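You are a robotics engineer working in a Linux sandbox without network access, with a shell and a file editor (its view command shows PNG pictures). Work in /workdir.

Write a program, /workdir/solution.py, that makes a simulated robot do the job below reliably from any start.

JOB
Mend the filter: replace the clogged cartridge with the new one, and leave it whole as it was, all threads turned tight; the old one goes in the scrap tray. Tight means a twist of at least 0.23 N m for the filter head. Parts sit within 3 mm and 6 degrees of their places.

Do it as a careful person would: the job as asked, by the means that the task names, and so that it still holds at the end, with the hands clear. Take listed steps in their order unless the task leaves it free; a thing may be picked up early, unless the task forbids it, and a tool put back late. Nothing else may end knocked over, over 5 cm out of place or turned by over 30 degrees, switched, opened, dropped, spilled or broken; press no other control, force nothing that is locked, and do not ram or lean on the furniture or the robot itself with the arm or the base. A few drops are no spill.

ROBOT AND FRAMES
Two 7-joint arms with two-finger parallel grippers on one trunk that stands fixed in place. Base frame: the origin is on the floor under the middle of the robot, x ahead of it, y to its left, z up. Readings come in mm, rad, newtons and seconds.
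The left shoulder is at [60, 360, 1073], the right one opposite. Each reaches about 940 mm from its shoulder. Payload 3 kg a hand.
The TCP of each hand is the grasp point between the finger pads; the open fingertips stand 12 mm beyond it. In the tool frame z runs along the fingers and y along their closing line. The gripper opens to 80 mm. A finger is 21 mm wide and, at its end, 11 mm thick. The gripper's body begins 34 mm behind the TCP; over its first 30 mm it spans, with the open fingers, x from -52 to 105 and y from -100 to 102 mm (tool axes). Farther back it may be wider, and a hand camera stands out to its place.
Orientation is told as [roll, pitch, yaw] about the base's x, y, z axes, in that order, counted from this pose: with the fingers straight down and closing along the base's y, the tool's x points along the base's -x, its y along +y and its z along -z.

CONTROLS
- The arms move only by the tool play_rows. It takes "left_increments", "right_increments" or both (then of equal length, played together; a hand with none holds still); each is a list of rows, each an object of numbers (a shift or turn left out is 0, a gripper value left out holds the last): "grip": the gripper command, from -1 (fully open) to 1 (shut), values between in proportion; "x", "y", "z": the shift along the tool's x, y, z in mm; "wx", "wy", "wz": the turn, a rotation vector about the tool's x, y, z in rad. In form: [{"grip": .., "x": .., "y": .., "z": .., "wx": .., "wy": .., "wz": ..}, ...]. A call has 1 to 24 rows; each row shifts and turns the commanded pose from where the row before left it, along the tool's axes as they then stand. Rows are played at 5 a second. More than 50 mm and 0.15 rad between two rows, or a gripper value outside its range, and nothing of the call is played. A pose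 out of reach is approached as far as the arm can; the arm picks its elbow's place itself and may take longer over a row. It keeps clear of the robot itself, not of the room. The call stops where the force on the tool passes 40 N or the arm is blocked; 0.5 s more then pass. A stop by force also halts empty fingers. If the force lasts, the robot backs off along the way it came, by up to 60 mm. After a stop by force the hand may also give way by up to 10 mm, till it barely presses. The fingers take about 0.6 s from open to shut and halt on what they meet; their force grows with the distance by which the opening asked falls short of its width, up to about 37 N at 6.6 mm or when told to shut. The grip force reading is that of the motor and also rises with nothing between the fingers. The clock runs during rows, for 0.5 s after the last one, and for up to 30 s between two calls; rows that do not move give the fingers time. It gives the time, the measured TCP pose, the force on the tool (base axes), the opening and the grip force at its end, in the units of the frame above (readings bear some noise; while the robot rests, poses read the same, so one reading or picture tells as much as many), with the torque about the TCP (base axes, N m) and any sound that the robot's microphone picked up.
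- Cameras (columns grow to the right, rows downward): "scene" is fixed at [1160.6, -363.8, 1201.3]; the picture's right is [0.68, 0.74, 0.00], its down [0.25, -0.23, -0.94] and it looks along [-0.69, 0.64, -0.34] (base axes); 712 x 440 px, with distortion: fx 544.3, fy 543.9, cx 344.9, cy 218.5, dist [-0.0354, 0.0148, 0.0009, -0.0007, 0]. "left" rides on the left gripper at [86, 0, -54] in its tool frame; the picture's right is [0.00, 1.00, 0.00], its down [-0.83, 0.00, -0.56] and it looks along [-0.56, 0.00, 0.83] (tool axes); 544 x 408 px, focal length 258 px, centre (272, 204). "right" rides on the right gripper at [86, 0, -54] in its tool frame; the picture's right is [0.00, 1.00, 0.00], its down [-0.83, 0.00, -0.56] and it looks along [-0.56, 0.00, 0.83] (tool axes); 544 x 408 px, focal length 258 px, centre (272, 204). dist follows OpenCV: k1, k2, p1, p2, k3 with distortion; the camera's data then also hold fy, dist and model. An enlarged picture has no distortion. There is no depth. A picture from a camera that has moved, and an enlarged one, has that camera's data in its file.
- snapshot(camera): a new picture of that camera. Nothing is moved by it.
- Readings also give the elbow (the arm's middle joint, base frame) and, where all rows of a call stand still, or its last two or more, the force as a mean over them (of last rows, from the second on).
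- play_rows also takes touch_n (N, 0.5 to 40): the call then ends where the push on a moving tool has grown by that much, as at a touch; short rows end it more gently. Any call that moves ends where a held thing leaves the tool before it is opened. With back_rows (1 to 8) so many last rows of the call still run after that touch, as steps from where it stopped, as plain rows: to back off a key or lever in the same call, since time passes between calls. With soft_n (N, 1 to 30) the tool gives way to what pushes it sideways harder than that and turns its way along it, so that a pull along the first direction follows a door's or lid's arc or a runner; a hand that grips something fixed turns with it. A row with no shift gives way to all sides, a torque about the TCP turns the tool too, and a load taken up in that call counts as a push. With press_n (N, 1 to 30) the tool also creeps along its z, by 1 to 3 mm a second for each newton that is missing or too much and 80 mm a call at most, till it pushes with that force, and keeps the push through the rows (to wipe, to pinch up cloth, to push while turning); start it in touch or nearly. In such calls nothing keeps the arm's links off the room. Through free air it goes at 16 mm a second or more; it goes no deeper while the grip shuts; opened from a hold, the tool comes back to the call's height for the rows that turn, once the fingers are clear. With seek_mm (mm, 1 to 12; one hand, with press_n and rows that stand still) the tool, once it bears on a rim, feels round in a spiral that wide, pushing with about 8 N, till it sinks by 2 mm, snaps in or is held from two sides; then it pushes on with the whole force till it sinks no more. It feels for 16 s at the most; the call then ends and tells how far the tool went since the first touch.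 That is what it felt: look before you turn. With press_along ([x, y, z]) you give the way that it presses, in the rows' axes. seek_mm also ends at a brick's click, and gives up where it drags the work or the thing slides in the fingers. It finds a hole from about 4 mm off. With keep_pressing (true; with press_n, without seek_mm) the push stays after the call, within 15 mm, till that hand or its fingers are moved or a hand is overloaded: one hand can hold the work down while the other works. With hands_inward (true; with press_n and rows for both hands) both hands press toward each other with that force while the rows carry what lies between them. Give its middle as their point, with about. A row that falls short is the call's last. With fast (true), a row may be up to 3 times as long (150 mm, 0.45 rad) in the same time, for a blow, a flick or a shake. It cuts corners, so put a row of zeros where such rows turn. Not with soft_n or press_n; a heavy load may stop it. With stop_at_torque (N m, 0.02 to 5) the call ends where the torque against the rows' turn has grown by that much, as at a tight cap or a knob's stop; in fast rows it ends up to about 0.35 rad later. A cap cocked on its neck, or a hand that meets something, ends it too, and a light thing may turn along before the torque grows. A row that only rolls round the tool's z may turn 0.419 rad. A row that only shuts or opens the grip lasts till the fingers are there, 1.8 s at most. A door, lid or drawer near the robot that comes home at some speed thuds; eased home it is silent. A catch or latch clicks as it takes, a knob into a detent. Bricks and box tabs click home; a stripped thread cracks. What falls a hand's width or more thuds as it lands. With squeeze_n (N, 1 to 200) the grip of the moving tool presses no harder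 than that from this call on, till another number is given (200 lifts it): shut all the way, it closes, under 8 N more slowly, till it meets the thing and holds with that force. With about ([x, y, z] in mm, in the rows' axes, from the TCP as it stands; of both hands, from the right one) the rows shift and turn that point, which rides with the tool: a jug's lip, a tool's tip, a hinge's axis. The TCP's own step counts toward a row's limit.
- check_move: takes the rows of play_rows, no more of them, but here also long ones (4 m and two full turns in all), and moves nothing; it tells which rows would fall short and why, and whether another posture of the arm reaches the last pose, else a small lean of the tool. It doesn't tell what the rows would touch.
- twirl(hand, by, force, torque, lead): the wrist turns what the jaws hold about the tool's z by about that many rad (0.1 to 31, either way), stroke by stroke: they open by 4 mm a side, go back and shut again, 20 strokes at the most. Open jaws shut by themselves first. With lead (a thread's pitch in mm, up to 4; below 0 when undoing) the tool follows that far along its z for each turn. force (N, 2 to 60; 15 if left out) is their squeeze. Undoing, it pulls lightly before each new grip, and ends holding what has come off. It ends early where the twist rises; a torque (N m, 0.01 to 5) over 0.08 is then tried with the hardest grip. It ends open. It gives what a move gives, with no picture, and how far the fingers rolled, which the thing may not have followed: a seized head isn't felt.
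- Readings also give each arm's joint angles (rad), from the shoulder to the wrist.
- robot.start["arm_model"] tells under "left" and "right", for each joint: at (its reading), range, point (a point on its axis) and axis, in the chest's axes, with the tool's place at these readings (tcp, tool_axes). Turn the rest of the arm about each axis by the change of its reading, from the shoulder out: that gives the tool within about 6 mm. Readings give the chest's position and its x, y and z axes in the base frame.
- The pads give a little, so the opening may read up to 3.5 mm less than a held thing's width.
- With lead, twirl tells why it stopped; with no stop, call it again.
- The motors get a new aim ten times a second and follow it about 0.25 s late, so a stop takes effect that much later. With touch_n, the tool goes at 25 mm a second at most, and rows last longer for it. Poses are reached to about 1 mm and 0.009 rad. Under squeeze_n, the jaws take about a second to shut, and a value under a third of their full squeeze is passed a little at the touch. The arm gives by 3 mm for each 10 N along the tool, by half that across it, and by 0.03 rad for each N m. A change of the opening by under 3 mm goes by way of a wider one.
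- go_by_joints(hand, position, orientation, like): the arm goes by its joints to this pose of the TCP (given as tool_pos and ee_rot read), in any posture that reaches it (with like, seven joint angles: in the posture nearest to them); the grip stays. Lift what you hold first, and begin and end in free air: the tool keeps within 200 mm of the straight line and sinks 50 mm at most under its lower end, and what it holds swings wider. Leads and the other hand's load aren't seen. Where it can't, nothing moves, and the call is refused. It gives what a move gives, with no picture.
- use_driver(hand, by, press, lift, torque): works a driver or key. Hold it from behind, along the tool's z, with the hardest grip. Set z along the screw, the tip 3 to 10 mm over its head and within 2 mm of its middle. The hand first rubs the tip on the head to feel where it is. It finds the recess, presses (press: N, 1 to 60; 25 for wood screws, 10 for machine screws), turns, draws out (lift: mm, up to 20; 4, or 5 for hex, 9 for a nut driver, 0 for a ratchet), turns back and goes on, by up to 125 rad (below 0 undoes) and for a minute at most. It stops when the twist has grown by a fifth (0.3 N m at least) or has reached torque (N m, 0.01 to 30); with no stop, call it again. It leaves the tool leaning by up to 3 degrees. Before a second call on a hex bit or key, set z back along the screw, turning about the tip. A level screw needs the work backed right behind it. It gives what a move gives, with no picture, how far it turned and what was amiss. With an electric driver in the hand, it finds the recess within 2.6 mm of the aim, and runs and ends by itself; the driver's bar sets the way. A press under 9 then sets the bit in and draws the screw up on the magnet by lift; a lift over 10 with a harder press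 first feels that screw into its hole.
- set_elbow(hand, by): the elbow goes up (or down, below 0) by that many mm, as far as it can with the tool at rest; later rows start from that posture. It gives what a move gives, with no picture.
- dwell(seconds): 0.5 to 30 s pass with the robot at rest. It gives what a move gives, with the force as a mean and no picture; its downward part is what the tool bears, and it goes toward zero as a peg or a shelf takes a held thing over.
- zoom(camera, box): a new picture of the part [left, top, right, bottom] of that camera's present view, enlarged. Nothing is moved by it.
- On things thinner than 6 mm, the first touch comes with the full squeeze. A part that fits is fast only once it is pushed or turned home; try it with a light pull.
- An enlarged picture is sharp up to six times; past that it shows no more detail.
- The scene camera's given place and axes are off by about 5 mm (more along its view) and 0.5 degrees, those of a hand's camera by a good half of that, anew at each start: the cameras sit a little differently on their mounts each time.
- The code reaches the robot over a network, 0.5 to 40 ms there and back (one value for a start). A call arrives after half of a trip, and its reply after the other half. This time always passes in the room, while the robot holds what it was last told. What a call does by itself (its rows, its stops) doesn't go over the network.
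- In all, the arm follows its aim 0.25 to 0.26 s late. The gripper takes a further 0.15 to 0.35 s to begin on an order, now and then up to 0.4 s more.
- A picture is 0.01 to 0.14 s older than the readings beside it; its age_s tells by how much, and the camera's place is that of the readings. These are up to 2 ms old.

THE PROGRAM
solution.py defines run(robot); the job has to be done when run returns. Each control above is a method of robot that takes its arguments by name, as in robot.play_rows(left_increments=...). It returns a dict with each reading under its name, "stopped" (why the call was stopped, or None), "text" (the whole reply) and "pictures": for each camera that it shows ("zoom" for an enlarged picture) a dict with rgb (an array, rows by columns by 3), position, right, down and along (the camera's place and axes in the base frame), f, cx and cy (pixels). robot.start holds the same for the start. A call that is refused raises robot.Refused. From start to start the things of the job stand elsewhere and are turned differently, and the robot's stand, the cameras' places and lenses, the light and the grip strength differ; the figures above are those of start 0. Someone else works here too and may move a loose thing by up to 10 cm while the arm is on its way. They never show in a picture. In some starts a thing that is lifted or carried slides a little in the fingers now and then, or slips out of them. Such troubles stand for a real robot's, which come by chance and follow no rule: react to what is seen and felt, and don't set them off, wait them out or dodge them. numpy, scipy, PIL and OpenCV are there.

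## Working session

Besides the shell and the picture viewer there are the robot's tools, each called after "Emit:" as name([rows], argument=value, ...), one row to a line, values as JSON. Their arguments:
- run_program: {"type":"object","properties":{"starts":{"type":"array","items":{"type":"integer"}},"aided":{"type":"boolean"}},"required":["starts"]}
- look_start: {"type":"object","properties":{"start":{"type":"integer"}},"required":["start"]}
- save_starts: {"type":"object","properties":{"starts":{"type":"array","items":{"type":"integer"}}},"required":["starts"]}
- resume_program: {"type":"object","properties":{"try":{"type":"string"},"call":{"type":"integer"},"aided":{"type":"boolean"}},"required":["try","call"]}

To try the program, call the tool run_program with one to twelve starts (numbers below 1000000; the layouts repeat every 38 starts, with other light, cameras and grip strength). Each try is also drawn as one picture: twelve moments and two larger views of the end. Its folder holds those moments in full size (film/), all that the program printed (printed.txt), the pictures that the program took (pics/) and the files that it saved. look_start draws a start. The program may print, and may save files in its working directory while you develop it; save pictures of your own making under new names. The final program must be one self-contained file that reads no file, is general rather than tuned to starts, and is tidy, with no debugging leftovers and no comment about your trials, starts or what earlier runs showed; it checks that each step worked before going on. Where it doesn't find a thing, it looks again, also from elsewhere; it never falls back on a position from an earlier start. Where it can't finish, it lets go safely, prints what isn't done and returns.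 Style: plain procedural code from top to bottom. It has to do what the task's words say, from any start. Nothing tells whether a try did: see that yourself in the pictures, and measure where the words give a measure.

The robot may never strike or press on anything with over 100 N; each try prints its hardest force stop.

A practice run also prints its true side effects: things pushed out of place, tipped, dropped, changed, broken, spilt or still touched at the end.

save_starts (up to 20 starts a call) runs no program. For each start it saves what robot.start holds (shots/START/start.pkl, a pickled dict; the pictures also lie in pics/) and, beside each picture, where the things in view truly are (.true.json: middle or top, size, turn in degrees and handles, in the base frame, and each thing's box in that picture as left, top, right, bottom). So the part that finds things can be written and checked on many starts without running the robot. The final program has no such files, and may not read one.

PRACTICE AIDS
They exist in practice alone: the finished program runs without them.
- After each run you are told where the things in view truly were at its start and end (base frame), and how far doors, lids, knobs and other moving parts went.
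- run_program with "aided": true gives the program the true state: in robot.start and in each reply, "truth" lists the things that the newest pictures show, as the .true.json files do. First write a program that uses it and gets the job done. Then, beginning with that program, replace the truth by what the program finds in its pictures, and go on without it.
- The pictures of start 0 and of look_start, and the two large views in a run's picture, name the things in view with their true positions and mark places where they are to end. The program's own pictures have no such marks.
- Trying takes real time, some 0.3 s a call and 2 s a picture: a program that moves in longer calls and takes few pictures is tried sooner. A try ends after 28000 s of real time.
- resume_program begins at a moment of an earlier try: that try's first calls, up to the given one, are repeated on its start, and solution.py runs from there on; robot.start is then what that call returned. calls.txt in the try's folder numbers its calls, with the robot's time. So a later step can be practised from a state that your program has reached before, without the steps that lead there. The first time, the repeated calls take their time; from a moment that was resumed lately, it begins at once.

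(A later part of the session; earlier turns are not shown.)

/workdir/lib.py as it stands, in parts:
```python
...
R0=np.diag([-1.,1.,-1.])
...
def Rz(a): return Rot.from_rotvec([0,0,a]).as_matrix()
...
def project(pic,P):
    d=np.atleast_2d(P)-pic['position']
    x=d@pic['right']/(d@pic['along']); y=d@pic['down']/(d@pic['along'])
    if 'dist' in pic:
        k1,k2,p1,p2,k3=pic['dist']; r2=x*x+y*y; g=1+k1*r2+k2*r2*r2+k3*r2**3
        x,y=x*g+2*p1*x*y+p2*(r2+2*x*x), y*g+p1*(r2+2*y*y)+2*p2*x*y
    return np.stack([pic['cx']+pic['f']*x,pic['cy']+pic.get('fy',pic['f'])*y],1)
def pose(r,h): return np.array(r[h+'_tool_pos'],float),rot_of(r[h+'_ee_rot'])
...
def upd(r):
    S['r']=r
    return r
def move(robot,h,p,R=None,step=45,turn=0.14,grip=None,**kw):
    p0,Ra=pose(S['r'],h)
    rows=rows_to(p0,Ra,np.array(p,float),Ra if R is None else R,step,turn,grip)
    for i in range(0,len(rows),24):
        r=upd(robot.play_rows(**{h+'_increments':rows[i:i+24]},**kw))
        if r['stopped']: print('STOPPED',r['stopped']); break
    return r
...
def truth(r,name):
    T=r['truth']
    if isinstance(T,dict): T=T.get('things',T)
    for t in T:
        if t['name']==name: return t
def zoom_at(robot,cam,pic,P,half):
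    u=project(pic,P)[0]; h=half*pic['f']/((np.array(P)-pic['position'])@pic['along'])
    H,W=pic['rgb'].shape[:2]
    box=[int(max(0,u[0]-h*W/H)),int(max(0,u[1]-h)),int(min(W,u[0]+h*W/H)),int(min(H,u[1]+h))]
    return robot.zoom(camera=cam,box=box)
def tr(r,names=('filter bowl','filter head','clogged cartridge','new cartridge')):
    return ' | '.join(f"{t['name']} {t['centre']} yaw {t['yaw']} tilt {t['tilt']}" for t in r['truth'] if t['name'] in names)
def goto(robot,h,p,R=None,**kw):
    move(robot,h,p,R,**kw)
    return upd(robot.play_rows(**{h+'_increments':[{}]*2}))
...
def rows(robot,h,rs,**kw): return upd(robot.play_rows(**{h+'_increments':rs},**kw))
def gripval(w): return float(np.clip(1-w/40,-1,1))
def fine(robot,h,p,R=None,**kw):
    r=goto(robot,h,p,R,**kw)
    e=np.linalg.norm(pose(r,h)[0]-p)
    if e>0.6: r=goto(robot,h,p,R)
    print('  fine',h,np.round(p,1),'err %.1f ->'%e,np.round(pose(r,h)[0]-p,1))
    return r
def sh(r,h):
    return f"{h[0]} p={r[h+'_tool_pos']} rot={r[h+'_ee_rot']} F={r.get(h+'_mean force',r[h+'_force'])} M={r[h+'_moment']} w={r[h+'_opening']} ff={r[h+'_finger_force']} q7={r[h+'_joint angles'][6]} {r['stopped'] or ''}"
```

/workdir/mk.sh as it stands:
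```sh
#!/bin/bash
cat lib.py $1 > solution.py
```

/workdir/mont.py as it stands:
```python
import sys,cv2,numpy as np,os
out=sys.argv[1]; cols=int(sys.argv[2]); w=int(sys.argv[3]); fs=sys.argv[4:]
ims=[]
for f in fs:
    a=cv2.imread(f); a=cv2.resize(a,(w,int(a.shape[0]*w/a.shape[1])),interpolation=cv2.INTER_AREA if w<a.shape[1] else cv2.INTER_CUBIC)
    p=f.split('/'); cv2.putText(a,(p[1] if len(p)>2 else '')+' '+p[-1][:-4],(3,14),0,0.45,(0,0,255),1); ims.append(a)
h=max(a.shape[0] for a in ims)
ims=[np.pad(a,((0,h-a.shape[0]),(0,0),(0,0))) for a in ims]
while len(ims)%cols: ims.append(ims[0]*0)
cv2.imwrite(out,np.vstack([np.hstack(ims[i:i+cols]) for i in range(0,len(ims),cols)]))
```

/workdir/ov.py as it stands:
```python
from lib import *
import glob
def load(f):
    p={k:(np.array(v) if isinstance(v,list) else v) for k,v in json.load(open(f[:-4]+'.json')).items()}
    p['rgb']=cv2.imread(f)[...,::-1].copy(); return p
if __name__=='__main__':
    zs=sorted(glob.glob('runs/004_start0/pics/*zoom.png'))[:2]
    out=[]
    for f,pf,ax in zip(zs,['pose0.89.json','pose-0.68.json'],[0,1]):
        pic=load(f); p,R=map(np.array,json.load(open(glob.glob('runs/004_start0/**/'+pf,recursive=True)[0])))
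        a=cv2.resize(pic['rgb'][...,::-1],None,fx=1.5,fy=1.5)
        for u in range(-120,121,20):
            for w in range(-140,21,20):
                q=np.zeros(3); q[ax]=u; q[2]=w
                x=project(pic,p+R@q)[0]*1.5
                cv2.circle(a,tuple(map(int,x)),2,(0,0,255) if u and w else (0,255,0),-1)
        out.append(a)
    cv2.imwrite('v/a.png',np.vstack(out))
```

```bash
cd /workdir; sed -e 's/new cartridge[^|]*| //' -e 's/ l p=.*//' runs/007_start3/printed.txt | cut -c1-200 | head -62; ls runs/007_start3/pics; python3 mont.py v/a.png 3 600 $(ls runs/007_start3/pics/*zoom.png | tail -6)
```

```text
r p=[582.3, 61.3, 905.5] rot=[0.005, 0.0, 1.982] F=[-3.45, -1.57, 4.33] M=[-0.05, 0.06, -0.05] w=23.9 ff=35.8 q7=-1.044 
r p=[581.9, 60.7, 905.7] rot=[0.005, -0.002, 2.768] F=[-3.92, -3.4, 5.13] M=[-0.2, 0.14, -0.04] w=23.9 ff=36.4 q7=-1.77 
pull r p=[581.6, 60.8, 905.8] rot=[0.005, -0.002, 2.768] F=[-1.64, -2.11, -2.9] M=[-0.03, 0.01, -0.01] w=23.9 ff=35.8 q7=-1.768 
filter bowl [583.0, 60.0, 819.0] yaw 0.0 tilt 0 | filter head [583.0, 60.0, 880.0] yaw 159.0 tilt 0
pull r p=[582.2, 60.8, 907.1] rot=[0.005, -0.002, 2.768] F=[-1.86, -2.04, -7.26] M=[-0.04, 0.01, -0.01] w=23.9 ff=36.0 q7=-1.77 
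back r p=[583.1, 61.4, 904.4] rot=[-0.002, 0.003, -0.374] F=[-0.25, 0.09, 0.07] M=[0.0, 0.02, -0.02] w=39.8 ff=0.0 q7=1.131 
grip r p=[583.2, 60.7, 904.4] rot=[-0.004, 0.003, -0.374] F=[-0.49, -1.39, 0.38] M=[-0.06, -0.01, 0.06] w=23.8 ff=36.1 q7=1.131 
r p=[582.6, 60.5, 904.8] rot=[-0.002, 0.004, 0.412] F=[0.7, -1.97, 0.17] M=[0.04, 0.01, 0.03] w=23.8 ff=36.3 q7=0.414 
r p=[583.0, 60.7, 905.2] rot=[0.002, 0.005, 1.197] F=[-1.03, -1.56, -1.69] M=[-0.07, 0.11, -0.03] w=23.8 ff=36.2 q7=-0.312 
r p=[582.4, 60.9, 905.4] rot=[0.001, 0.004, 1.986] F=[-0.7, -2.69, -2.23] M=[-0.13, 0.08, 0.01] w=23.8 ff=36.5 q7=-1.04 
r p=[582.2, 60.6, 905.8] rot=[0.002, 0.002, 2.77] F=[-1.08, -2.07, -0.24] M=[-0.03, 0.0, 0.0] w=23.8 ff=35.6 q7=-1.752 
pull r p=[582.6, 60.7, 906.8] rot=[0.005, 0.0, 2.768] F=[-0.45, -1.4, -5.64] M=[-0.08, -0.01, -0.01] w=23.8 ff=36.3 q7=-1.754 
filter bowl [583.0, 60.0, 820.0] yaw 0.0 tilt 0 | filter head [583.0, 60.0, 882.0] yaw -21.0 tilt 0
back r p=[582.4, 60.5, 905.9] rot=[0.004, 0.002, -0.372] F=[0.22, -0.11, 0.68] M=[0.0, -0.03, -0.02] w=40.1 ff=0.0 q7=1.138 
grip r p=[582.5, 60.2, 906.1] rot=[0.004, 0.002, -0.372] F=[-0.29, -0.78, 0.41] M=[-0.06, 0.02, 0.0] w=23.8 ff=36.0 q7=1.138 
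r p=[582.5, 60.4, 906.4] rot=[0.004, 0.005, 0.41] F=[-0.23, -1.07, 0.13] M=[0.08, 0.02, -0.01] w=23.8 ff=35.5 q7=0.426 
r p=[582.3, 60.4, 906.4] rot=[0.004, 0.005, 1.197] F=[-0.63, -2.78, 0.27] M=[-0.14, 0.16, 0.01] w=23.8 ff=35.4 q7=-0.304 
r p=[582.6, 60.3, 906.7] rot=[0.007, 0.003, 1.985] F=[-1.04, -2.35, -1.44] M=[-0.17, 0.17, -0.01] w=23.8 ff=36.1 q7=-1.03 
r p=[582.0, 60.6, 907.1] rot=[0.007, 0.003, 2.768] F=[0.36, -3.34, -1.68] M=[-0.24, 0.23, -0.02] w=23.8 ff=36.5 q7=-1.74 
pull r p=[582.6, 60.6, 908.0] rot=[0.005, 0.004, 2.765] F=[0.09, -2.17, -5.9] M=[-0.25, 0.23, -0.06] w=23.8 ff=35.9 q7=-1.738 
filter bowl [583.0, 60.0, 820.0] yaw 0.0 tilt 0 | filter head [582.0, 61.0, 884.0] yaw 158.0 tilt 0
back r p=[582.9, 61.5, 908.7] rot=[0.004, 0.0, -0.374] F=[0.27, 0.08, -0.29] M=[-0.01, 0.01, 0.01] w=40.2 ff=0.0 q7=1.164 
grip r p=[582.6, 61.1, 908.7] rot=[0.004, -0.002, -0.374] F=[-0.21, -1.1, 0.23] M=[-0.08, -0.06, 0.02] w=24.2 ff=36.3 q7=1.166 
r p=[582.4, 60.7, 909.1] rot=[0.003, 0.002, 0.414] F=[-0.66, -2.39, 2.4] M=[0.01, 0.07, 0.04] w=24.2 ff=36.4 q7=0.431 
r p=[582.5, 61.0, 909.4] rot=[0.005, 0.005, 1.204] F=[-0.83, -3.31, 3.43] M=[-0.05, 0.14, -0.04] w=24.2 ff=35.4 q7=-0.302 
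r p=[582.4, 60.6, 909.7] rot=[0.007, 0.002, 1.984] F=[-0.05, -3.58, 1.29] M=[-0.15, 0.09, 0.02] w=24.2 ff=36.1 q7=-1.012 
r p=[582.6, 60.6, 909.9] rot=[0.007, -0.002, 2.772] F=[-1.14, -3.62, 2.88] M=[-0.28, 0.16, -0.05] w=24.2 ff=35.8 q7=-1.742 
pull r p=[582.7, 60.5, 910.4] rot=[0.007, 0.0, 2.772] F=[-0.01, -2.72, -4.6] M=[-0.22, 0.09, -0.01] w=24.2 ff=35.8 q7=-1.74 
filter bowl [583.0, 60.0, 819.0] yaw 0.0 tilt 0 | filter head [583.0, 61.0, 884.0] yaw -21.0 tilt 0
back r p=[582.2, 59.9, 908.1] rot=[0.0, 0.002, -0.37] F=[-0.17, -0.08, 0.38] M=[-0.01, -0.01, -0.02] w=39.9 ff=0.0 q7=1.162 
grip r p=[582.2, 59.8, 908.3] rot=[-0.002, 0.0, -0.372] F=[0.13, -0.36, 0.68] M=[-0.1, -0.02, -0.02] w=24.0 ff=35.7 q7=1.164 
r p=[582.9, 60.3, 908.8] rot=[0.0, 0.002, 0.414] F=[-1.21, -0.81, -0.66] M=[-0.13, 0.12, -0.02] w=24.0 ff=35.8 q7=0.447 
r p=[582.1, 60.3, 909.2] rot=[-0.003, 0.002, 1.201] F=[-0.19, -1.69, -0.98] M=[-0.14, 0.2, 0.0] w=24.0 ff=36.0 q7=-0.281 
r p=[582.6, 60.6, 909.5] rot=[0.002, 0.003, 1.984] F=[-0.96, -1.97, -0.8] M=[-0.14, 0.11, 0.0] w=24.0 ff=35.8 q7=-0.995 
r p=[582.3, 60.8, 909.9] rot=[0.005, 0.002, 2.766] F=[-0.41, -2.68, -1.08] M=[-0.1, 0.04, 0.08] w=24.0 ff=36.1 q7=-1.721 
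pull r p=[582.3, 60.4, 911.0] rot=[0.003, 0.002, 2.765] F=[0.25, -1.49, -6.15] M=[-0.1, 0.02, 0.05] w=24.0 ff=35.6 q7=-1.721 
filter bowl [582.0, 60.0, 820.0] yaw 0.0 tilt 0 | filter head [582.0, 60.0, 886.0] yaw 158.0 tilt 0
back r p=[582.2, 61.3, 910.3] rot=[0.002, 0.002, -0.37] F=[0.13, 0.0, -0.31] M=[0.03, 0.0, -0.04] w=40.1 ff=0.0 q7=1.176 
grip r p=[582.3, 61.0, 910.2] rot=[0.002, 0.0, -0.37] F=[0.15, -1.16, 0.38] M=[-0.03, -0.06, 0.01] w=23.9 ff=35.9 q7=1.176 
r p=[582.3, 60.4, 910.7] rot=[0.002, 0.002, 0.415] F=[-0.88, -2.32, -0.09] M=[-0.08, 0.11, 0.08] w=23.9 ff=36.2 q7=0.443 
r p=[582.5, 60.4, 911.1] rot=[0.002, 0.002, 1.194] F=[-1.23, -2.37, -2.78] M=[-0.21, 0.14, -0.03] w=23.9 ff=36.4 q7=-0.265 
r p=[582.4, 60.4, 911.3] rot=[0.003, 0.003, 1.983] F=[0.02, -2.37, -2.5] M=[-0.23, 0.25, -0.01] w=23.9 ff=35.8 q7=-0.993 
r p=[582.4, 60.4, 911.7] rot=[0.004, 0.002, 2.768] F=[0.4, -2.2, -2.78] M=[-0.17, -0.2, 0.02] w=23.9 ff=36.1 q7=-1.712 
pull r p=[582.0, 60.4, 912.9] rot=[0.002, 0.003, 2.768] F=[1.71, -2.79, -6.15] M=[-0.07, 0.17, 0.01] w=23.9 ff=36.0 q7=-1.71 
filter bowl [582.0, 60.0, 820.0] yaw 0.0 tilt 0 | filter head [582.0, 61.0, 887.0] yaw -21.0 tilt 0
back r p=[581.4, 61.1, 911.2] rot=[0.003, 0.001, -0.375] F=[-0.06, 0.2, 0.05] M=[-0.01, -0.02, 0.0] w=39.7 ff=0.1 q7=1.19 
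grip r p=[581.4, 60.9, 911.3] rot=[0.002, 0.001, -0.375] F=[0.15, -0.4, 0.25] M=[-0.06, -0.03, -0.04] w=24.3 ff=35.8 q7=1.19 
r p=[582.5, 60.7, 912.3] rot=[-0.002, 0.003, 0.414] F=[-2.27, -1.92, -0.16] M=[-0.11, 0.16, 0.03] w=24.3 ff=36.2 q7=0.457 
r p=[583.0, 60.2, 912.8] rot=[0.002, 0.005, 1.201] F=[-1.8, -2.74, -0.12] M=[-0.15, 0.08, -0.01] w=24.3 ff=36.0 q7=-0.264 
r p=[582.0, 60.8, 913.6] rot=[-0.003, 0.002, 1.981] F=[0.16, -2.47, -1.04] M=[-0.1, -0.06, 0.03] w=24.3 ff=35.9 q7=-0.984 
r p=[582.5, 61.6, 913.6] rot=[0.004, 0.0, 2.767] F=[-0.72, -0.94, -1.48] M=[-0.02, 0.02, -0.01] w=24.3 ff=35.9 q7=-1.705 
pull r p=[582.3, 61.5, 916.4] rot=[0.002, 0.0, 2.767] F=[0.08, -0.16, -1.27] M=[-0.01, 0.01, 0.01] w=24.3 ff=36.1 q7=-1.707 
filter bowl [582.0, 60.0, 819.0] yaw 0.0 tilt 0 | filter head [582.0, 61.0, 891.0] yaw 159.0 tilt 2
pull r p=[582.5, 61.4, 920.1] rot=[0.002, 0.0, 2.767] F=[-0.01, 0.14, -1.5] M=[0.02, -0.02, 0.03] w=24.3 ff=35.8 q7=-1.709 
up r p=[582.3, 61.1, 931.7] rot=[0.002, 0.0, 2.767] F=[-0.19, 0.02, -1.17] M=[0.06, 0.03, -0.01] w=24.3 ff=36.2 q7=-1.717 
filter bowl [582.0, 60.0, 819.0] yaw 0.0 tilt 0 | filter head [582.0, 61.0, 907.0] yaw 159.0 tilt 2 | clogged cartridge [582.0, 61.0, 835.0] yaw 0.0 tilt 0
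up r p=[581.3, 60.6, 944.5] rot=[0.002, 0.0, 2.767] F=[-0.18, -0.29, -1.12] M=[-0.05, -0.02, -0.01] w=24.3 ff=35.7 q7=-1.724 
filter bowl [582.0, 60.0, 819.0] yaw 0.0 tilt 0 | filter head [581.0, 61.0, 919.0] yaw 159.0 tilt 2 | clogged cartridge [582.0, 61.0, 835.0] yaw 0.0 tilt 0
up r p=[582.6, 60.6, 956.1] rot=[0.002, 0.0, 2.767] F=[0.12, 0.47, -1.26] M=[-0.03, 0.0, 0.01] w=24.3 ff=36.1 q7=-1.733 
filter bowl [582.0, 60.0, 819.0] yaw 0.0 tilt 0 | filter head [582.0, 61.0, 931.0] yaw 159.0 tilt 2 | clogged cartridge [582.0, 61.0, 835.0] yaw 0.0 tilt 0
up r p=[581.6, 61.6, 967.8] rot=[0.002, 0.0, 2.767] F=[0.14, 0.36, -1.28] M=[-0.01, -0.02, 0.0] w=24.3 ff=36.0 q7=-1.738 
filter bowl [582.0, 60.0, 819.0] yaw 0.0 tilt 0 | filter head [581.0, 62.0, 943.0] yaw 159.0 tilt 2 | clogged cartridge [582.0, 61.0, 835.0] yaw 0.0 tilt 0
076_zoom.json
076_zoom.png
078_scene.json
078_scene.png
083_zoom.json
083_zoom.png
098_zoom.json
098_zoom.png
110_zoom.json
110_zoom.png
123_zoom.json
123_zoom.png
135_zoom.json
135_zoom.png
147_zoom.json
147_zoom.png
158_zoom.json
158_zoom.png
162_zoom.json
162_zoom.png
164_zoom.json
164_zoom.png
166_zoom.json
166_zoom.png
168_zoom.json
168_zoom.png
170_zoom.json
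170_zoom.png
```

View /workdir/v/a.png

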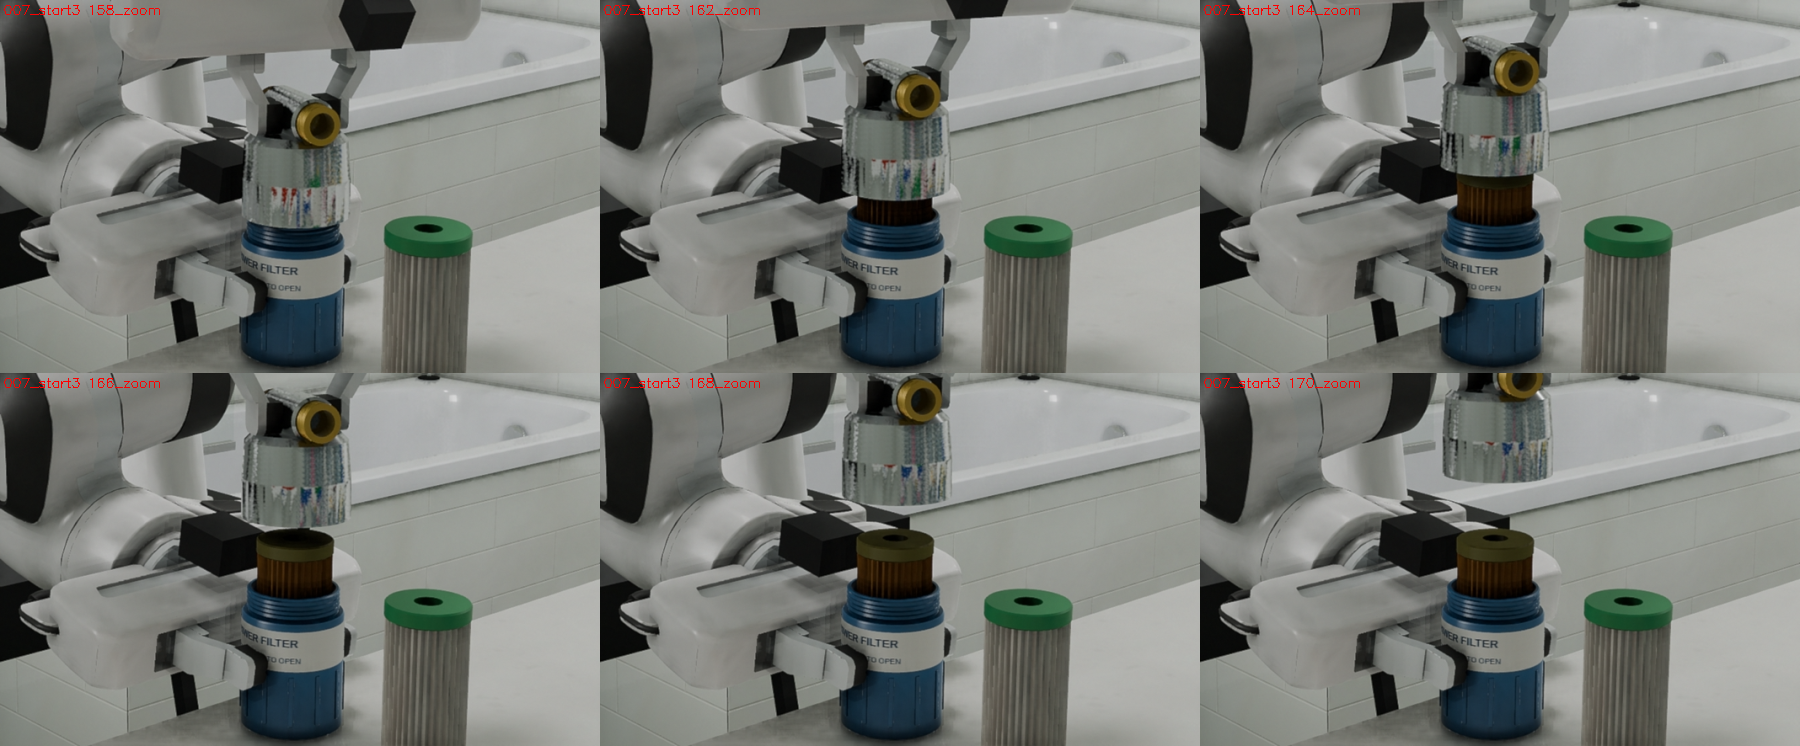

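```bash
cd /workdir; tail -2 runs/007_start3/calls.txt; cat > e6.py <<'EOF'
def run(robot):
    r=upd(robot.dwell(seconds=0.5))
    sc=robot.snapshot(camera='scene')['pictures']['scene']
    b=np.array([582.3,60.5,0]); h='right'
    def see(P=b+[0,0,860]):
        z=zoom_at(robot,'scene',sc,P,100); print('   ',tr(z))
    def look(P,half=50):
        s=robot.snapshot(camera=h); zoom_at(robot,h,s['pictures'][h],P,half)
    Rh=pose(r,h)[1]
    H=np.array([690,150,0.])
    goto(robot,h,H+[0,0,980],step=25)
    fine(robot,h,H+[0,0,850],step=25)
    r=move(robot,h,H+[0,0,830],step=2,touch_n=4); print(sh(r,h)); ph=pose(r,h)[0]
    r=rows(robot,h,[{'grip':0}]); 
    goto(robot,h,H+[0,0,960],grip=-1); look(H+[0,0,830]); see(H+[0,0,830])
    R=Rz(np.pi/2)@R0
    fine(robot,h,b+[0,0,940],R); look(b+[0,0,880])
    fine(robot,h,b+[0,0,876],R,step=15,grip=gripval(60))
    r=rows(robot,h,[{'grip':1}]); print(sh(r,h)); look(b+[0,0,860])
    for i in range(6):
        r=rows(robot,h,[{'z':-1}]*2+[{}]*3); print('up',sh(r,h))
    r=goto(robot,h,b+[0,0,975],step=10); print(sh(r,h)); see(); look(b+[0,0,900],70)
    T=np.array([685,-90,0.])
    goto(robot,h,[600,-60,975],step=25)
    goto(robot,h,T+[0,0,975],step=25)
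    goto(robot,h,T+[0,0,885],step=25)
    r=move(robot,h,T+[0,0,865],step=2,touch_n=4); print(sh(r,h))
    r=rows(robot,h,[{'grip':-0.6}]); 
    goto(robot,h,T+[0,0,960]); see(T+[0,0,830]); look(T+[0,0,830],70)
    goto(robot,h,b+[0,-86,940],Rz(-np.pi/2)@R0); look(b+[0,0,830],40)
    goto(robot,h,b+[0,86,940],Rz(np.pi/2)@R0)
    goto(robot,h,b+[0,70,940],Rz(np.pi/2)@R0); look(b+[0,0,830],40); see()
    C=np.array([692,42,0.])
    fine(robot,h,C+[0,0,940],R)
    fine(robot,h,C+[0,0,871],R,step=15)
    r=rows(robot,h,[{'grip':1}]); print(sh(r,h))
    r=goto(robot,h,C+[0,0,970],step=15); print(sh(r,h))
    fine(robot,h,b+[0,0,958],R,step=15); see(); look(b+[0,0,870],50)
EOF
./mk.sh e6.py
```

```text
141 201.2 s play_rows
142 201.2 s zoom
```

Emit:
resume_program(try="007_start3", call=142, aided=true)

```text
start 3: the program ran to its end; ended at 276 s after 81 calls; force stops 0; side effects: sf bowl is still touched; picture: runs/008_start3/film.png
truly, at the start (base frame, mm): filter bowl middle [686.0, 142.0, 819.0], turned -95.0 degrees; new cartridge middle [692.0, 42.0, 830.0], turned -28.0 degrees; filter head middle [686.0, 142.0, 879.0], turned -95.0 degrees; tray top [685.0, -90.0, 784.0], turned -2.0 degrees; scrap tray middle [685.0, -90.0, 792.0], turned -2.0 degrees; lid middle [880.0, 300.0, 828.0], turned -90.0 degrees
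truly, at the end (base frame, mm): filter bowl middle [582.0, 60.0, 819.0], turned 0.0 degrees; new cartridge middle [692.0, 42.0, 830.0], turned -28.0 degrees; filter head middle [688.0, 139.0, 814.0], turned 159.0 degrees; clogged cartridge middle [686.0, -91.0, 834.0], turned 0.0 degrees; tray top [685.0, -90.0, 784.0], turned -2.0 degrees; scrap tray middle [685.0, -90.0, 792.0], turned -2.0 degrees; counter cupboard door middle [544.0, -111.0, 536.0], turned to 0.0 degrees (shut 0.0, open 105.0); hairbrush middle [960.0, 179.0, 800.0], turned 172.0 degrees; lid middle [880.0, 300.0, 828.0], turned -90.0 degrees; body butter jar middle [880.0, 300.0, 805.0], turned -90.0 degrees
truly, parts that move: counter cupboard door turns from 0 (shut) to 105 (open) degrees: 0 at the start, 0 to 0 on the way, 0 at the end
0.855 
up r p=[582.7, 61.3, 874.1] rot=[-0.016, 0.001, 1.569] F=[-0.56, 2.19, 8.75] M=[0.11, 0.28, -0.07] w=41.1 ff=35.8 q7=-0.855 
up r p=[582.8, 61.3, 874.2] rot=[-0.014, 0.003, 1.569] F=[-0.95, 1.61, 5.85] M=[0.09, 0.2, -0.05] w=41.1 ff=35.8 q7=-0.855 
up r p=[582.8, 61.2, 874.2] rot=[-0.014, 0.003, 1.569] F=[-0.85, 1.92, 4.03] M=[0.09, 0.23, 0.02] w=41.1 ff=36.1 q7=-0.855 
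up r p=[581.9, 60.2, 874.1] rot=[-0.014, 0.003, 1.569] F=[-0.5, 2.74, 0.85] M=[0.15, 0.22, -0.06] w=41.1 ff=36.0 q7=-0.855 
up r p=[581.9, 60.2, 874.9] rot=[-0.016, 0.005, 1.571] F=[-0.05, 2.83, -1.51] M=[0.18, 0.09, -0.03] w=41.1 ff=36.3 q7=-0.855 
r p=[582.2, 60.0, 976.5] rot=[-0.019, 0.009, 1.569] F=[-0.18, -0.07, -0.63] M=[0.03, -0.02, 0.03] w=41.1 ff=36.3 q7=-0.866 
    filter bowl [582.0, 60.0, 819.0] yaw 0.0 tilt 1 | new cartridge [692.0, 42.0, 830.0] yaw -28.0 tilt 0 | filter head [688.0, 139.0, 814.0] yaw 159.0 tilt 0 | clogged cartridge [583.0, 58.0, 937.0] yaw 0.0 tilt 1
STOPPED stopped in row 8 (right hand): the force on the tool changed by as much as was asked; the commanded pose now lies on the row's line, as far along as the tool got
r p=[685.3, -89.2, 873.2] rot=[-0.019, 0.009, 1.569] F=[0.0, 0.6, 0.8] M=[0.01, -0.03, -0.03] w=41.1 ff=35.7 q7=-1.164 stopped in row 8 (right hand): the force on the tool changed by as much as was asked; the commanded pose now lies on the row's line, as far along as the tool got
    filter bowl [582.0, 60.0, 819.0] yaw 0.0 tilt 0 | new cartridge [692.0, 42.0, 830.0] yaw -28.0 tilt 0 | filter head [688.0, 139.0, 814.0] yaw 159.0 tilt 0 | clogged cartridge [686.0, -91.0, 834.0] yaw 0.0 tilt 0
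    filter bowl [582.0, 60.0, 819.0] yaw 0.0 tilt 1 | new cartridge [692.0, 42.0, 830.0] yaw -28.0 tilt 0 | filter head [688.0, 139.0, 814.0] yaw 159.0 tilt 0 | clogged cartridge [686.0, -91.0, 834.0] yaw 0.0 tilt 0
  fine right [692.  42. 940.] err 118.4 -> [-109.4  -45.4   -0.4]
  fine right [692.  42. 871.] err 136.9 -> [-109.4  -45.4   68.6]
r p=[582.6, -3.4, 939.6] rot=[0.0, 0.002, -1.955] F=[0.45, 0.04, -0.05] M=[0.03, -0.02, -0.01] w=0.2 ff=28.5 q7=2.077 
r p=[584.8, -2.6, 939.5] rot=[0.0, 0.002, -1.955] F=[-0.2, -0.16, 0.37] M=[0.01, 0.0, 0.01] w=0.2 ff=28.0 q7=2.077 
  fine right [582.3  60.5 958. ] err 65.8 -> [  2.5 -63.1 -18.5]
    filter bowl [582.0, 60.0, 819.0] yaw 0.0 tilt 0 | new cartridge [692.0, 42.0, 830.0] yaw -28.0 tilt 0 | filter head [688.0, 139.0, 814.0] yaw 159.0 tilt 0 | clogged cartridge [686.0, -91.0, 834.0] yaw 0.0 tilt 0
```

```bash
cd /workdir; head -12 runs/008_start3/printed.txt | cut -c1-220; python3 mont.py v/a.png 4 480 $(ls runs/008_start3/pics/*zoom.png | tail -13 | head -12); grep -n zoom runs/008_start3/calls.txt | tail -14
```

```text
  fine right [690. 150. 850.] err 21.6 -> [-2.2 -2.8 14.1]
STOPPED stopped in row 14 (right hand): the force on the tool changed by as much as was asked; the commanded pose now lies on the row's line, as far along as the tool got
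r p=[687.5, 146.1, 845.3] rot=[0.007, 0.007, 2.77] F=[0.4, 0.5, -0.6] M=[-0.11, -0.01, 0.01] w=23.9 ff=35.7 q7=-2.014 stopped in row 14 (right hand): the force on the tool changed by as much as was asked; the commanded p
    filter bowl [582.0, 60.0, 819.0] yaw 0.0 tilt 0 | new cartridge [692.0, 42.0, 830.0] yaw -28.0 tilt 0 | filter head [688.0, 139.0, 814.0] yaw 159.0 tilt 0 | clogged cartridge [582.0, 60.0, 835.0] yaw 0.0 tilt 0
  fine right [582.3  60.5 940. ] err 1.9 -> [ 1.  -0.2  0.5]
  fine right [582.3  60.5 876. ] err 11.4 -> [ 1.   0.1 -3. ]
r p=[582.4, 61.9, 873.9] rot=[-0.01, 0.003, 1.571] F=[-3.0, 0.11, 15.54] M=[0.1, 0.55, -0.01] w=41.1 ff=36.0 q7=-0.859 
up r p=[582.7, 61.8, 874.0] rot=[-0.012, 0.005, 1.571] F=[-2.44, 1.14, 12.51] M=[0.06, 0.41, -0.05] w=41.1 ff=35.6 q7=-0.855 
up r p=[582.7, 61.3, 874.1] rot=[-0.016, 0.001, 1.569] F=[-0.56, 2.19, 8.75] M=[0.11, 0.28, -0.07] w=41.1 ff=35.8 q7=-0.855 
up r p=[582.8, 61.3, 874.2] rot=[-0.014, 0.003, 1.569] F=[-0.95, 1.61, 5.85] M=[0.09, 0.2, -0.05] w=41.1 ff=35.8 q7=-0.855 
up r p=[582.8, 61.2, 874.2] rot=[-0.014, 0.003, 1.569] F=[-0.85, 1.92, 4.03] M=[0.09, 0.23, 0.02] w=41.1 ff=36.1 q7=-0.855 
up r p=[581.9, 60.2, 874.1] rot=[-0.014, 0.003, 1.569] F=[-0.5, 2.74, 0.85] M=[0.15, 0.22, -0.06] w=41.1 ff=36.0 q7=-0.855 
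142:142 203.1 s zoom
156:156 218.4 s zoom
157:157 218.4 s zoom
163:163 223.3 s zoom
170:170 228.9 s zoom
179:179 241.6 s zoom
181:181 241.6 s zoom
192:192 253.5 s zoom
194:194 253.5 s zoom
198:198 259.5 s zoom
204:204 263.4 s zoom
205:205 263.4 s zoom
221:221 275.9 s zoom
223:223 275.9 s zoom
```

View /workdir/v/a.png

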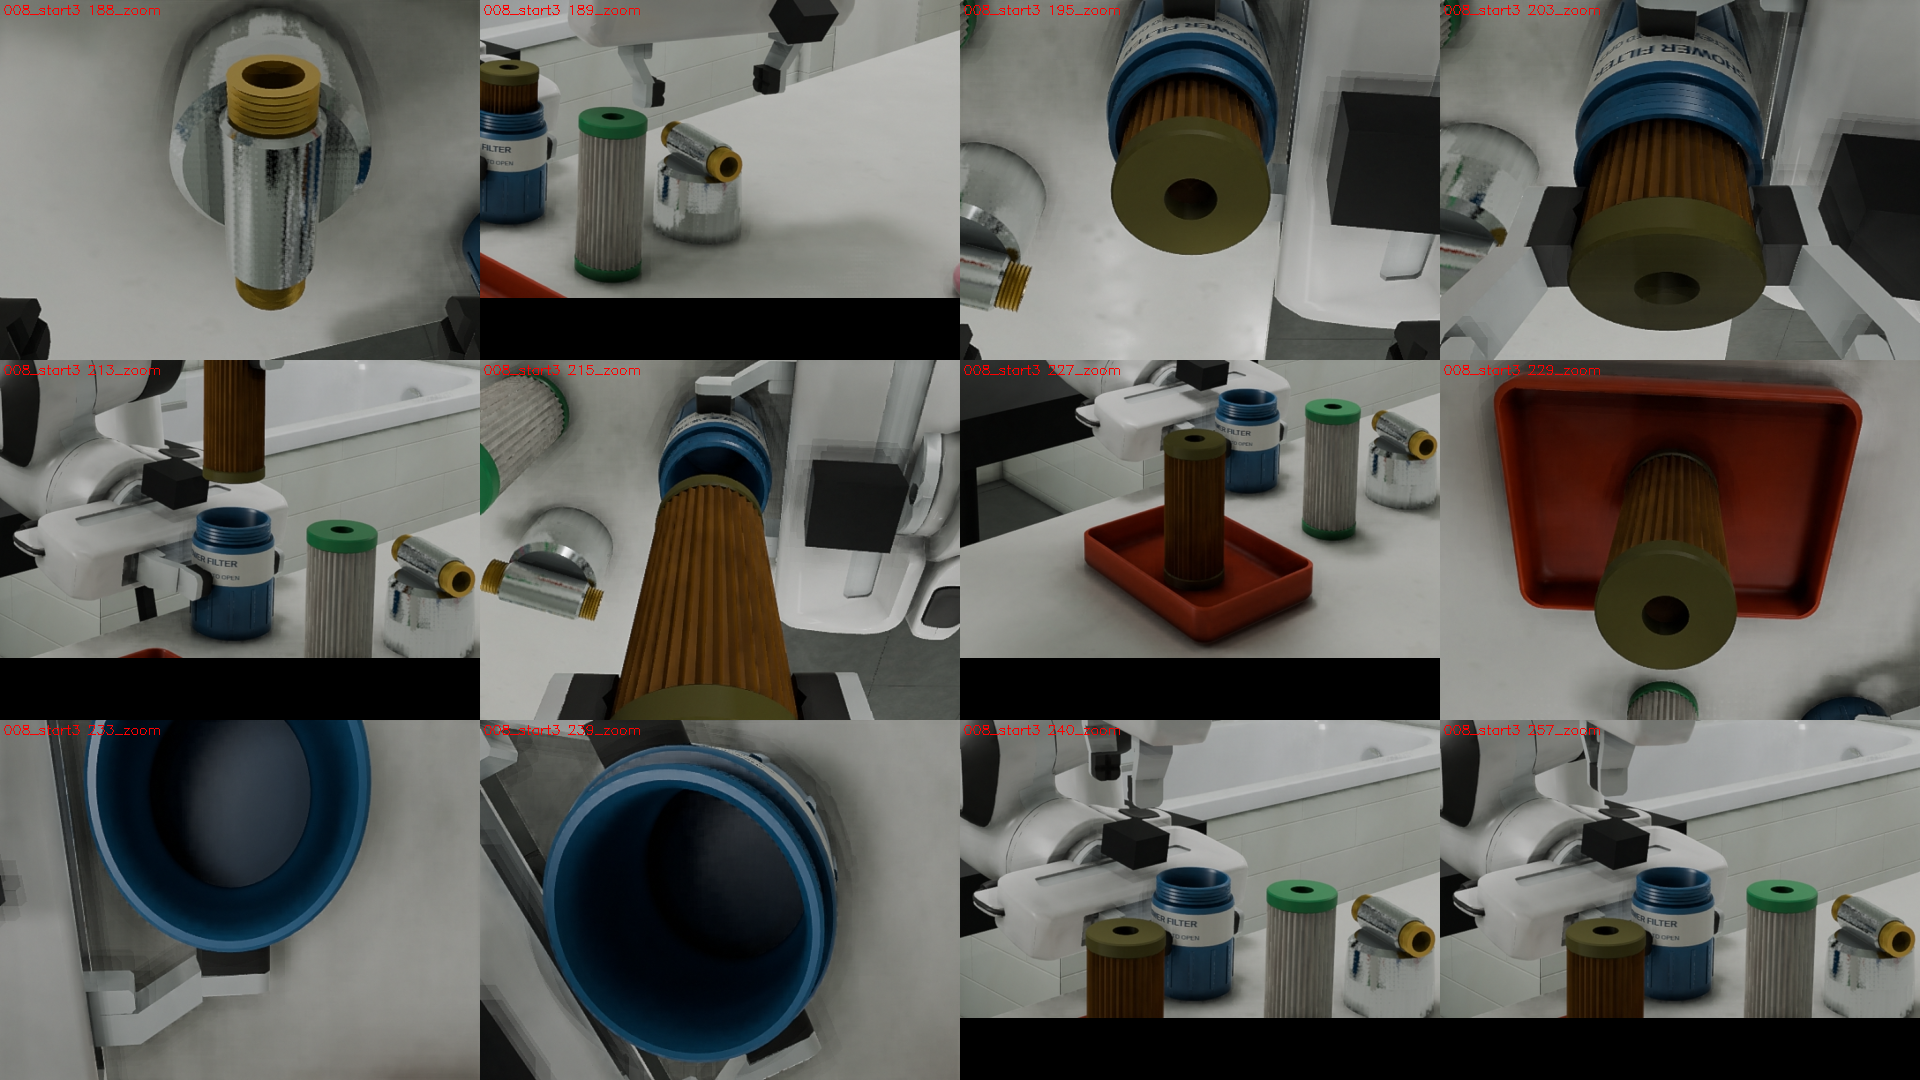

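```bash
cd /workdir; python3 - <<'EOF'
from ov import *
pic=load('runs/008_start3/pics/239_zoom.png')
a=cv2.resize(pic['rgb'][...,::-1],None,fx=2,fy=2)
t=np.linspace(0,2*np.pi,60)
for r,c in [(21,(0,0,255)),(23,(0,255,0)),(25,(0,255,255))]:
    for u in project(pic,np.c_[582.3+r*np.cos(t),60.3+r*np.sin(t),858+0*t]): cv2.circle(a,tuple(map(int,u*2)),1,c,-1)
cv2.imwrite('v/a.png',a)
EOF
cat > e7.py <<'EOF'
def run(robot):
    r=upd(robot.dwell(seconds=0.5))
    sc=robot.snapshot(camera='scene')['pictures']['scene']
    b=np.array([582.3,60.5,0]); h='right'
    def see(P=b+[0,0,860]):
        z=zoom_at(robot,'scene',sc,P,100); print('   ',tr(z)); return z
    def look(P,half=50):
        s=robot.snapshot(camera=h); zoom_at(robot,h,s['pictures'][h],P,half)
    R=R0
    C=np.array([692,42,0.])
    fine(robot,h,C+[0,0,940],R,grip=gripval(60))
    fine(robot,h,C+[0,0,872],R,step=15)
    r=rows(robot,h,[{'grip':1}]); print(sh(r,h))
    r=goto(robot,h,C+[0,0,965],step=15); print(sh(r,h))
    fine(robot,h,b+[0,0,958],R,step=15); see(); look(b+[0,0,870],50)
    r=move(robot,h,b+[0,0,870],step=4,touch_n=5); print(r['text']); see()
    r=rows(robot,h,[{'grip':gripval(60)}]); 
    goto(robot,h,b+[0,0,960]); z=see(); look(b+[0,0,870],50)
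    H=np.array(truth(z,'filter head')['centre'])*[1,1,0]; yaw=np.radians(truth(z,'filter head')['yaw'])
    R=Rz(yaw-np.pi)@R0
    goto(robot,h,H+[0,0,960],R,grip=0)
    fine(robot,h,H+[0,0,839],R,step=20)
    r=rows(robot,h,[{'grip':1}]); print(sh(r,h))
    r=goto(robot,h,H+[0,0,965],step=15); print(sh(r,h))
    fine(robot,h,b+[0,0,965],Rz(1.2)@R0,step=15)
    fine(robot,h,b+[0,0,955],Rz(2.77)@R0,step=15); see(); look(b+[0,0,890],60)
    r=move(robot,h,b+[0,0,900],step=3,touch_n=5); print(r['text']); see()
    for k in range(9):
        for i in range(4):
            r=rows(robot,h,[{'wz':np.pi/16}]*4+[{}]*2,press_n=5,stop_at_torque=0.35); print(sh(r,h),r['left_moment'])
            if r['stopped']: print(r['text']); break
        see()
        if r['stopped']: break
        r=rows(robot,h,[{'grip':0}])
        r=rows(robot,h,[{'z':-15}]*2+[{}]+[{'wz':-np.pi/8}]*8+[{}]*3)
        fine(robot,h,b+[0,0,912-1.5*k],Rz(2.77)@R0,step=10)
        r=rows(robot,h,[{'grip':1}]); print('grip',sh(r,h))
EOF
./mk.sh e7.py
```

```text
(no output)
```

Emit:
resume_program(try="008_start3", call=194, aided=true)

```text
start 3: the program ran to its end; ended at 455 s after 158 calls; force stops 0; side effects: sf bowl is still touched; picture: runs/009_start3/film.png
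truly, at the start (base frame, mm): filter bowl middle [686.0, 142.0, 819.0], turned -95.0 degrees; new cartridge middle [692.0, 42.0, 830.0], turned -28.0 degrees; filter head middle [686.0, 142.0, 879.0], turned -95.0 degrees; tray top [685.0, -90.0, 784.0], turned -2.0 degrees; scrap tray middle [685.0, -90.0, 792.0], turned -2.0 degrees; lid middle [880.0, 300.0, 828.0], turned -90.0 degrees
truly, at the end (base frame, mm): filter bowl middle [580.0, 59.0, 819.0], turned 0.0 degrees; new cartridge middle [722.0, 91.0, 801.0], turned -53.0 degrees; filter head middle [688.0, 139.0, 814.0], turned 159.0 degrees; clogged cartridge middle [580.0, 60.0, 835.0], turned -16.0 degrees; tray top [685.0, -90.0, 784.0], turned -2.0 degrees; scrap tray middle [685.0, -90.0, 792.0], turned -2.0 degrees; counter cupboard door middle [544.0, -111.0, 536.0], turned to 0.0 degrees (shut 0.0, open 105.0); hairbrush middle [960.0, 179.0, 800.0], turned 172.0 degrees; lid middle [880.0, 300.0, 828.0], turned -90.0 degrees; body butter jar middle [880.0, 300.0, 805.0], turned -90.0 degrees
truly, parts that move: counter cupboard door turns from 0 (shut) to 105 (open) degrees: 0 at the start, 0 to 0 on the way, 0 at the end; right upper drawer slides from 0 (shut) to 410 (open) mm: 0 at the start, 0 to 0 on the way, 0 at the end
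=28.2 q7=0.293  [0.01, -0.02, -0.02]
r p=[582.4, 60.4, 896.9] rot=[0.002, 0.0, -0.374] F=[0.13, 0.04, 5.0] M=[-0.01, -0.01, -0.03] w=0.1 ff=28.0 q7=1.014  [0.0, 0.02, -0.02]
    filter bowl [581.0, 59.0, 819.0] yaw 0.0 tilt 0 | new cartridge [722.0, 91.0, 801.0] yaw -53.0 tilt 90 | filter head [688.0, 139.0, 814.0] yaw 159.0 tilt 0 | clogged cartridge [580.0, 60.0, 835.0] yaw 87.0 tilt 0
  fine right [582.3  60.5 903. ] err 1.3 -> [-0.2  0.4 -0.4]
grip r p=[582.1, 60.7, 902.6] rot=[-0.001, 0.002, 2.768] F=[0.01, 0.19, 0.22] M=[-0.01, 0.01, -0.03] w=0.0 ff=27.8 q7=-1.894 
r p=[583.3, 60.2, 897.0] rot=[-0.003, -0.001, 1.972] F=[0.87, -1.52, 5.55] M=[-0.07, 0.03, -0.02] w=0.0 ff=28.0 q7=-1.157  [-0.02, -0.01, 0.0]
r p=[582.7, 60.9, 896.9] rot=[-0.002, -0.003, 1.188] F=[0.94, -0.21, 5.03] M=[-0.03, 0.03, -0.04] w=0.0 ff=28.2 q7=-0.433  [0.02, -0.01, -0.01]
r p=[583.4, 60.4, 897.0] rot=[0.002, -0.003, 0.405] F=[1.89, -2.21, 4.72] M=[-0.05, 0.01, 0.0] w=0.0 ff=28.5 q7=0.291  [-0.06, -0.09, -0.03]
r p=[582.1, 60.9, 896.9] rot=[-0.001, -0.002, -0.379] F=[0.73, -1.15, 6.04] M=[0.0, 0.0, -0.02] w=0.0 ff=28.1 q7=1.019  [-0.05, 0.02, -0.05]
    filter bowl [580.0, 60.0, 819.0] yaw 0.0 tilt 0 | new cartridge [722.0, 91.0, 801.0] yaw -53.0 tilt 90 | filter head [688.0, 139.0, 814.0] yaw 159.0 tilt 0 | clogged cartridge [579.0, 60.0, 835.0] yaw 56.0 tilt 0
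  fine right [582.3  60.5 901.5] err 0.8 -> [ 0.6 -0.1  0. ]
grip r p=[582.9, 60.4, 901.5] rot=[0.005, -0.004, 2.77] F=[0.13, 0.08, -0.03] M=[0.0, -0.02, -0.02] w=0.0 ff=28.0 q7=-1.897 
r p=[582.8, 60.8, 897.0] rot=[-0.002, -0.002, 1.976] F=[0.74, 0.3, 5.93] M=[-0.01, 0.0, -0.04] w=0.0 ff=28.1 q7=-1.162  [0.0, 0.01, -0.03]
r p=[582.5, 60.9, 897.0] rot=[0.0, 0.0, 1.188] F=[-0.2, 0.62, 4.45] M=[0.03, 0.02, 0.0] w=0.0 ff=27.9 q7=-0.435  [0.03, 0.01, 0.03]
r p=[583.1, 60.8, 897.0] rot=[0.002, 0.0, 0.409] F=[0.87, 0.52, 5.48] M=[-0.01, -0.03, -0.02] w=0.0 ff=27.8 q7=0.286  [0.0, -0.02, -0.01]
r p=[582.3, 61.0, 897.0] rot=[-0.001, 0.002, -0.379] F=[0.39, 0.47, 5.57] M=[0.01, -0.03, -0.06] w=0.0 ff=27.9 q7=1.019  [-0.01, 0.0, 0.01]
    filter bowl [580.0, 59.0, 819.0] yaw 0.0 tilt 0 | new cartridge [722.0, 91.0, 801.0] yaw -53.0 tilt 90 | filter head [688.0, 139.0, 814.0] yaw 159.0 tilt 0 | clogged cartridge [580.0, 60.0, 835.0] yaw -15.0 tilt 0
  fine right [582.3  60.5 900. ] err 1.0 -> [0.1 0.2 0.3]
grip r p=[582.4, 60.7, 900.4] rot=[-0.004, 0.003, 2.767] F=[-0.18, 0.05, 0.44] M=[0.01, -0.02, 0.0] w=0.0 ff=28.1 q7=-1.892
```

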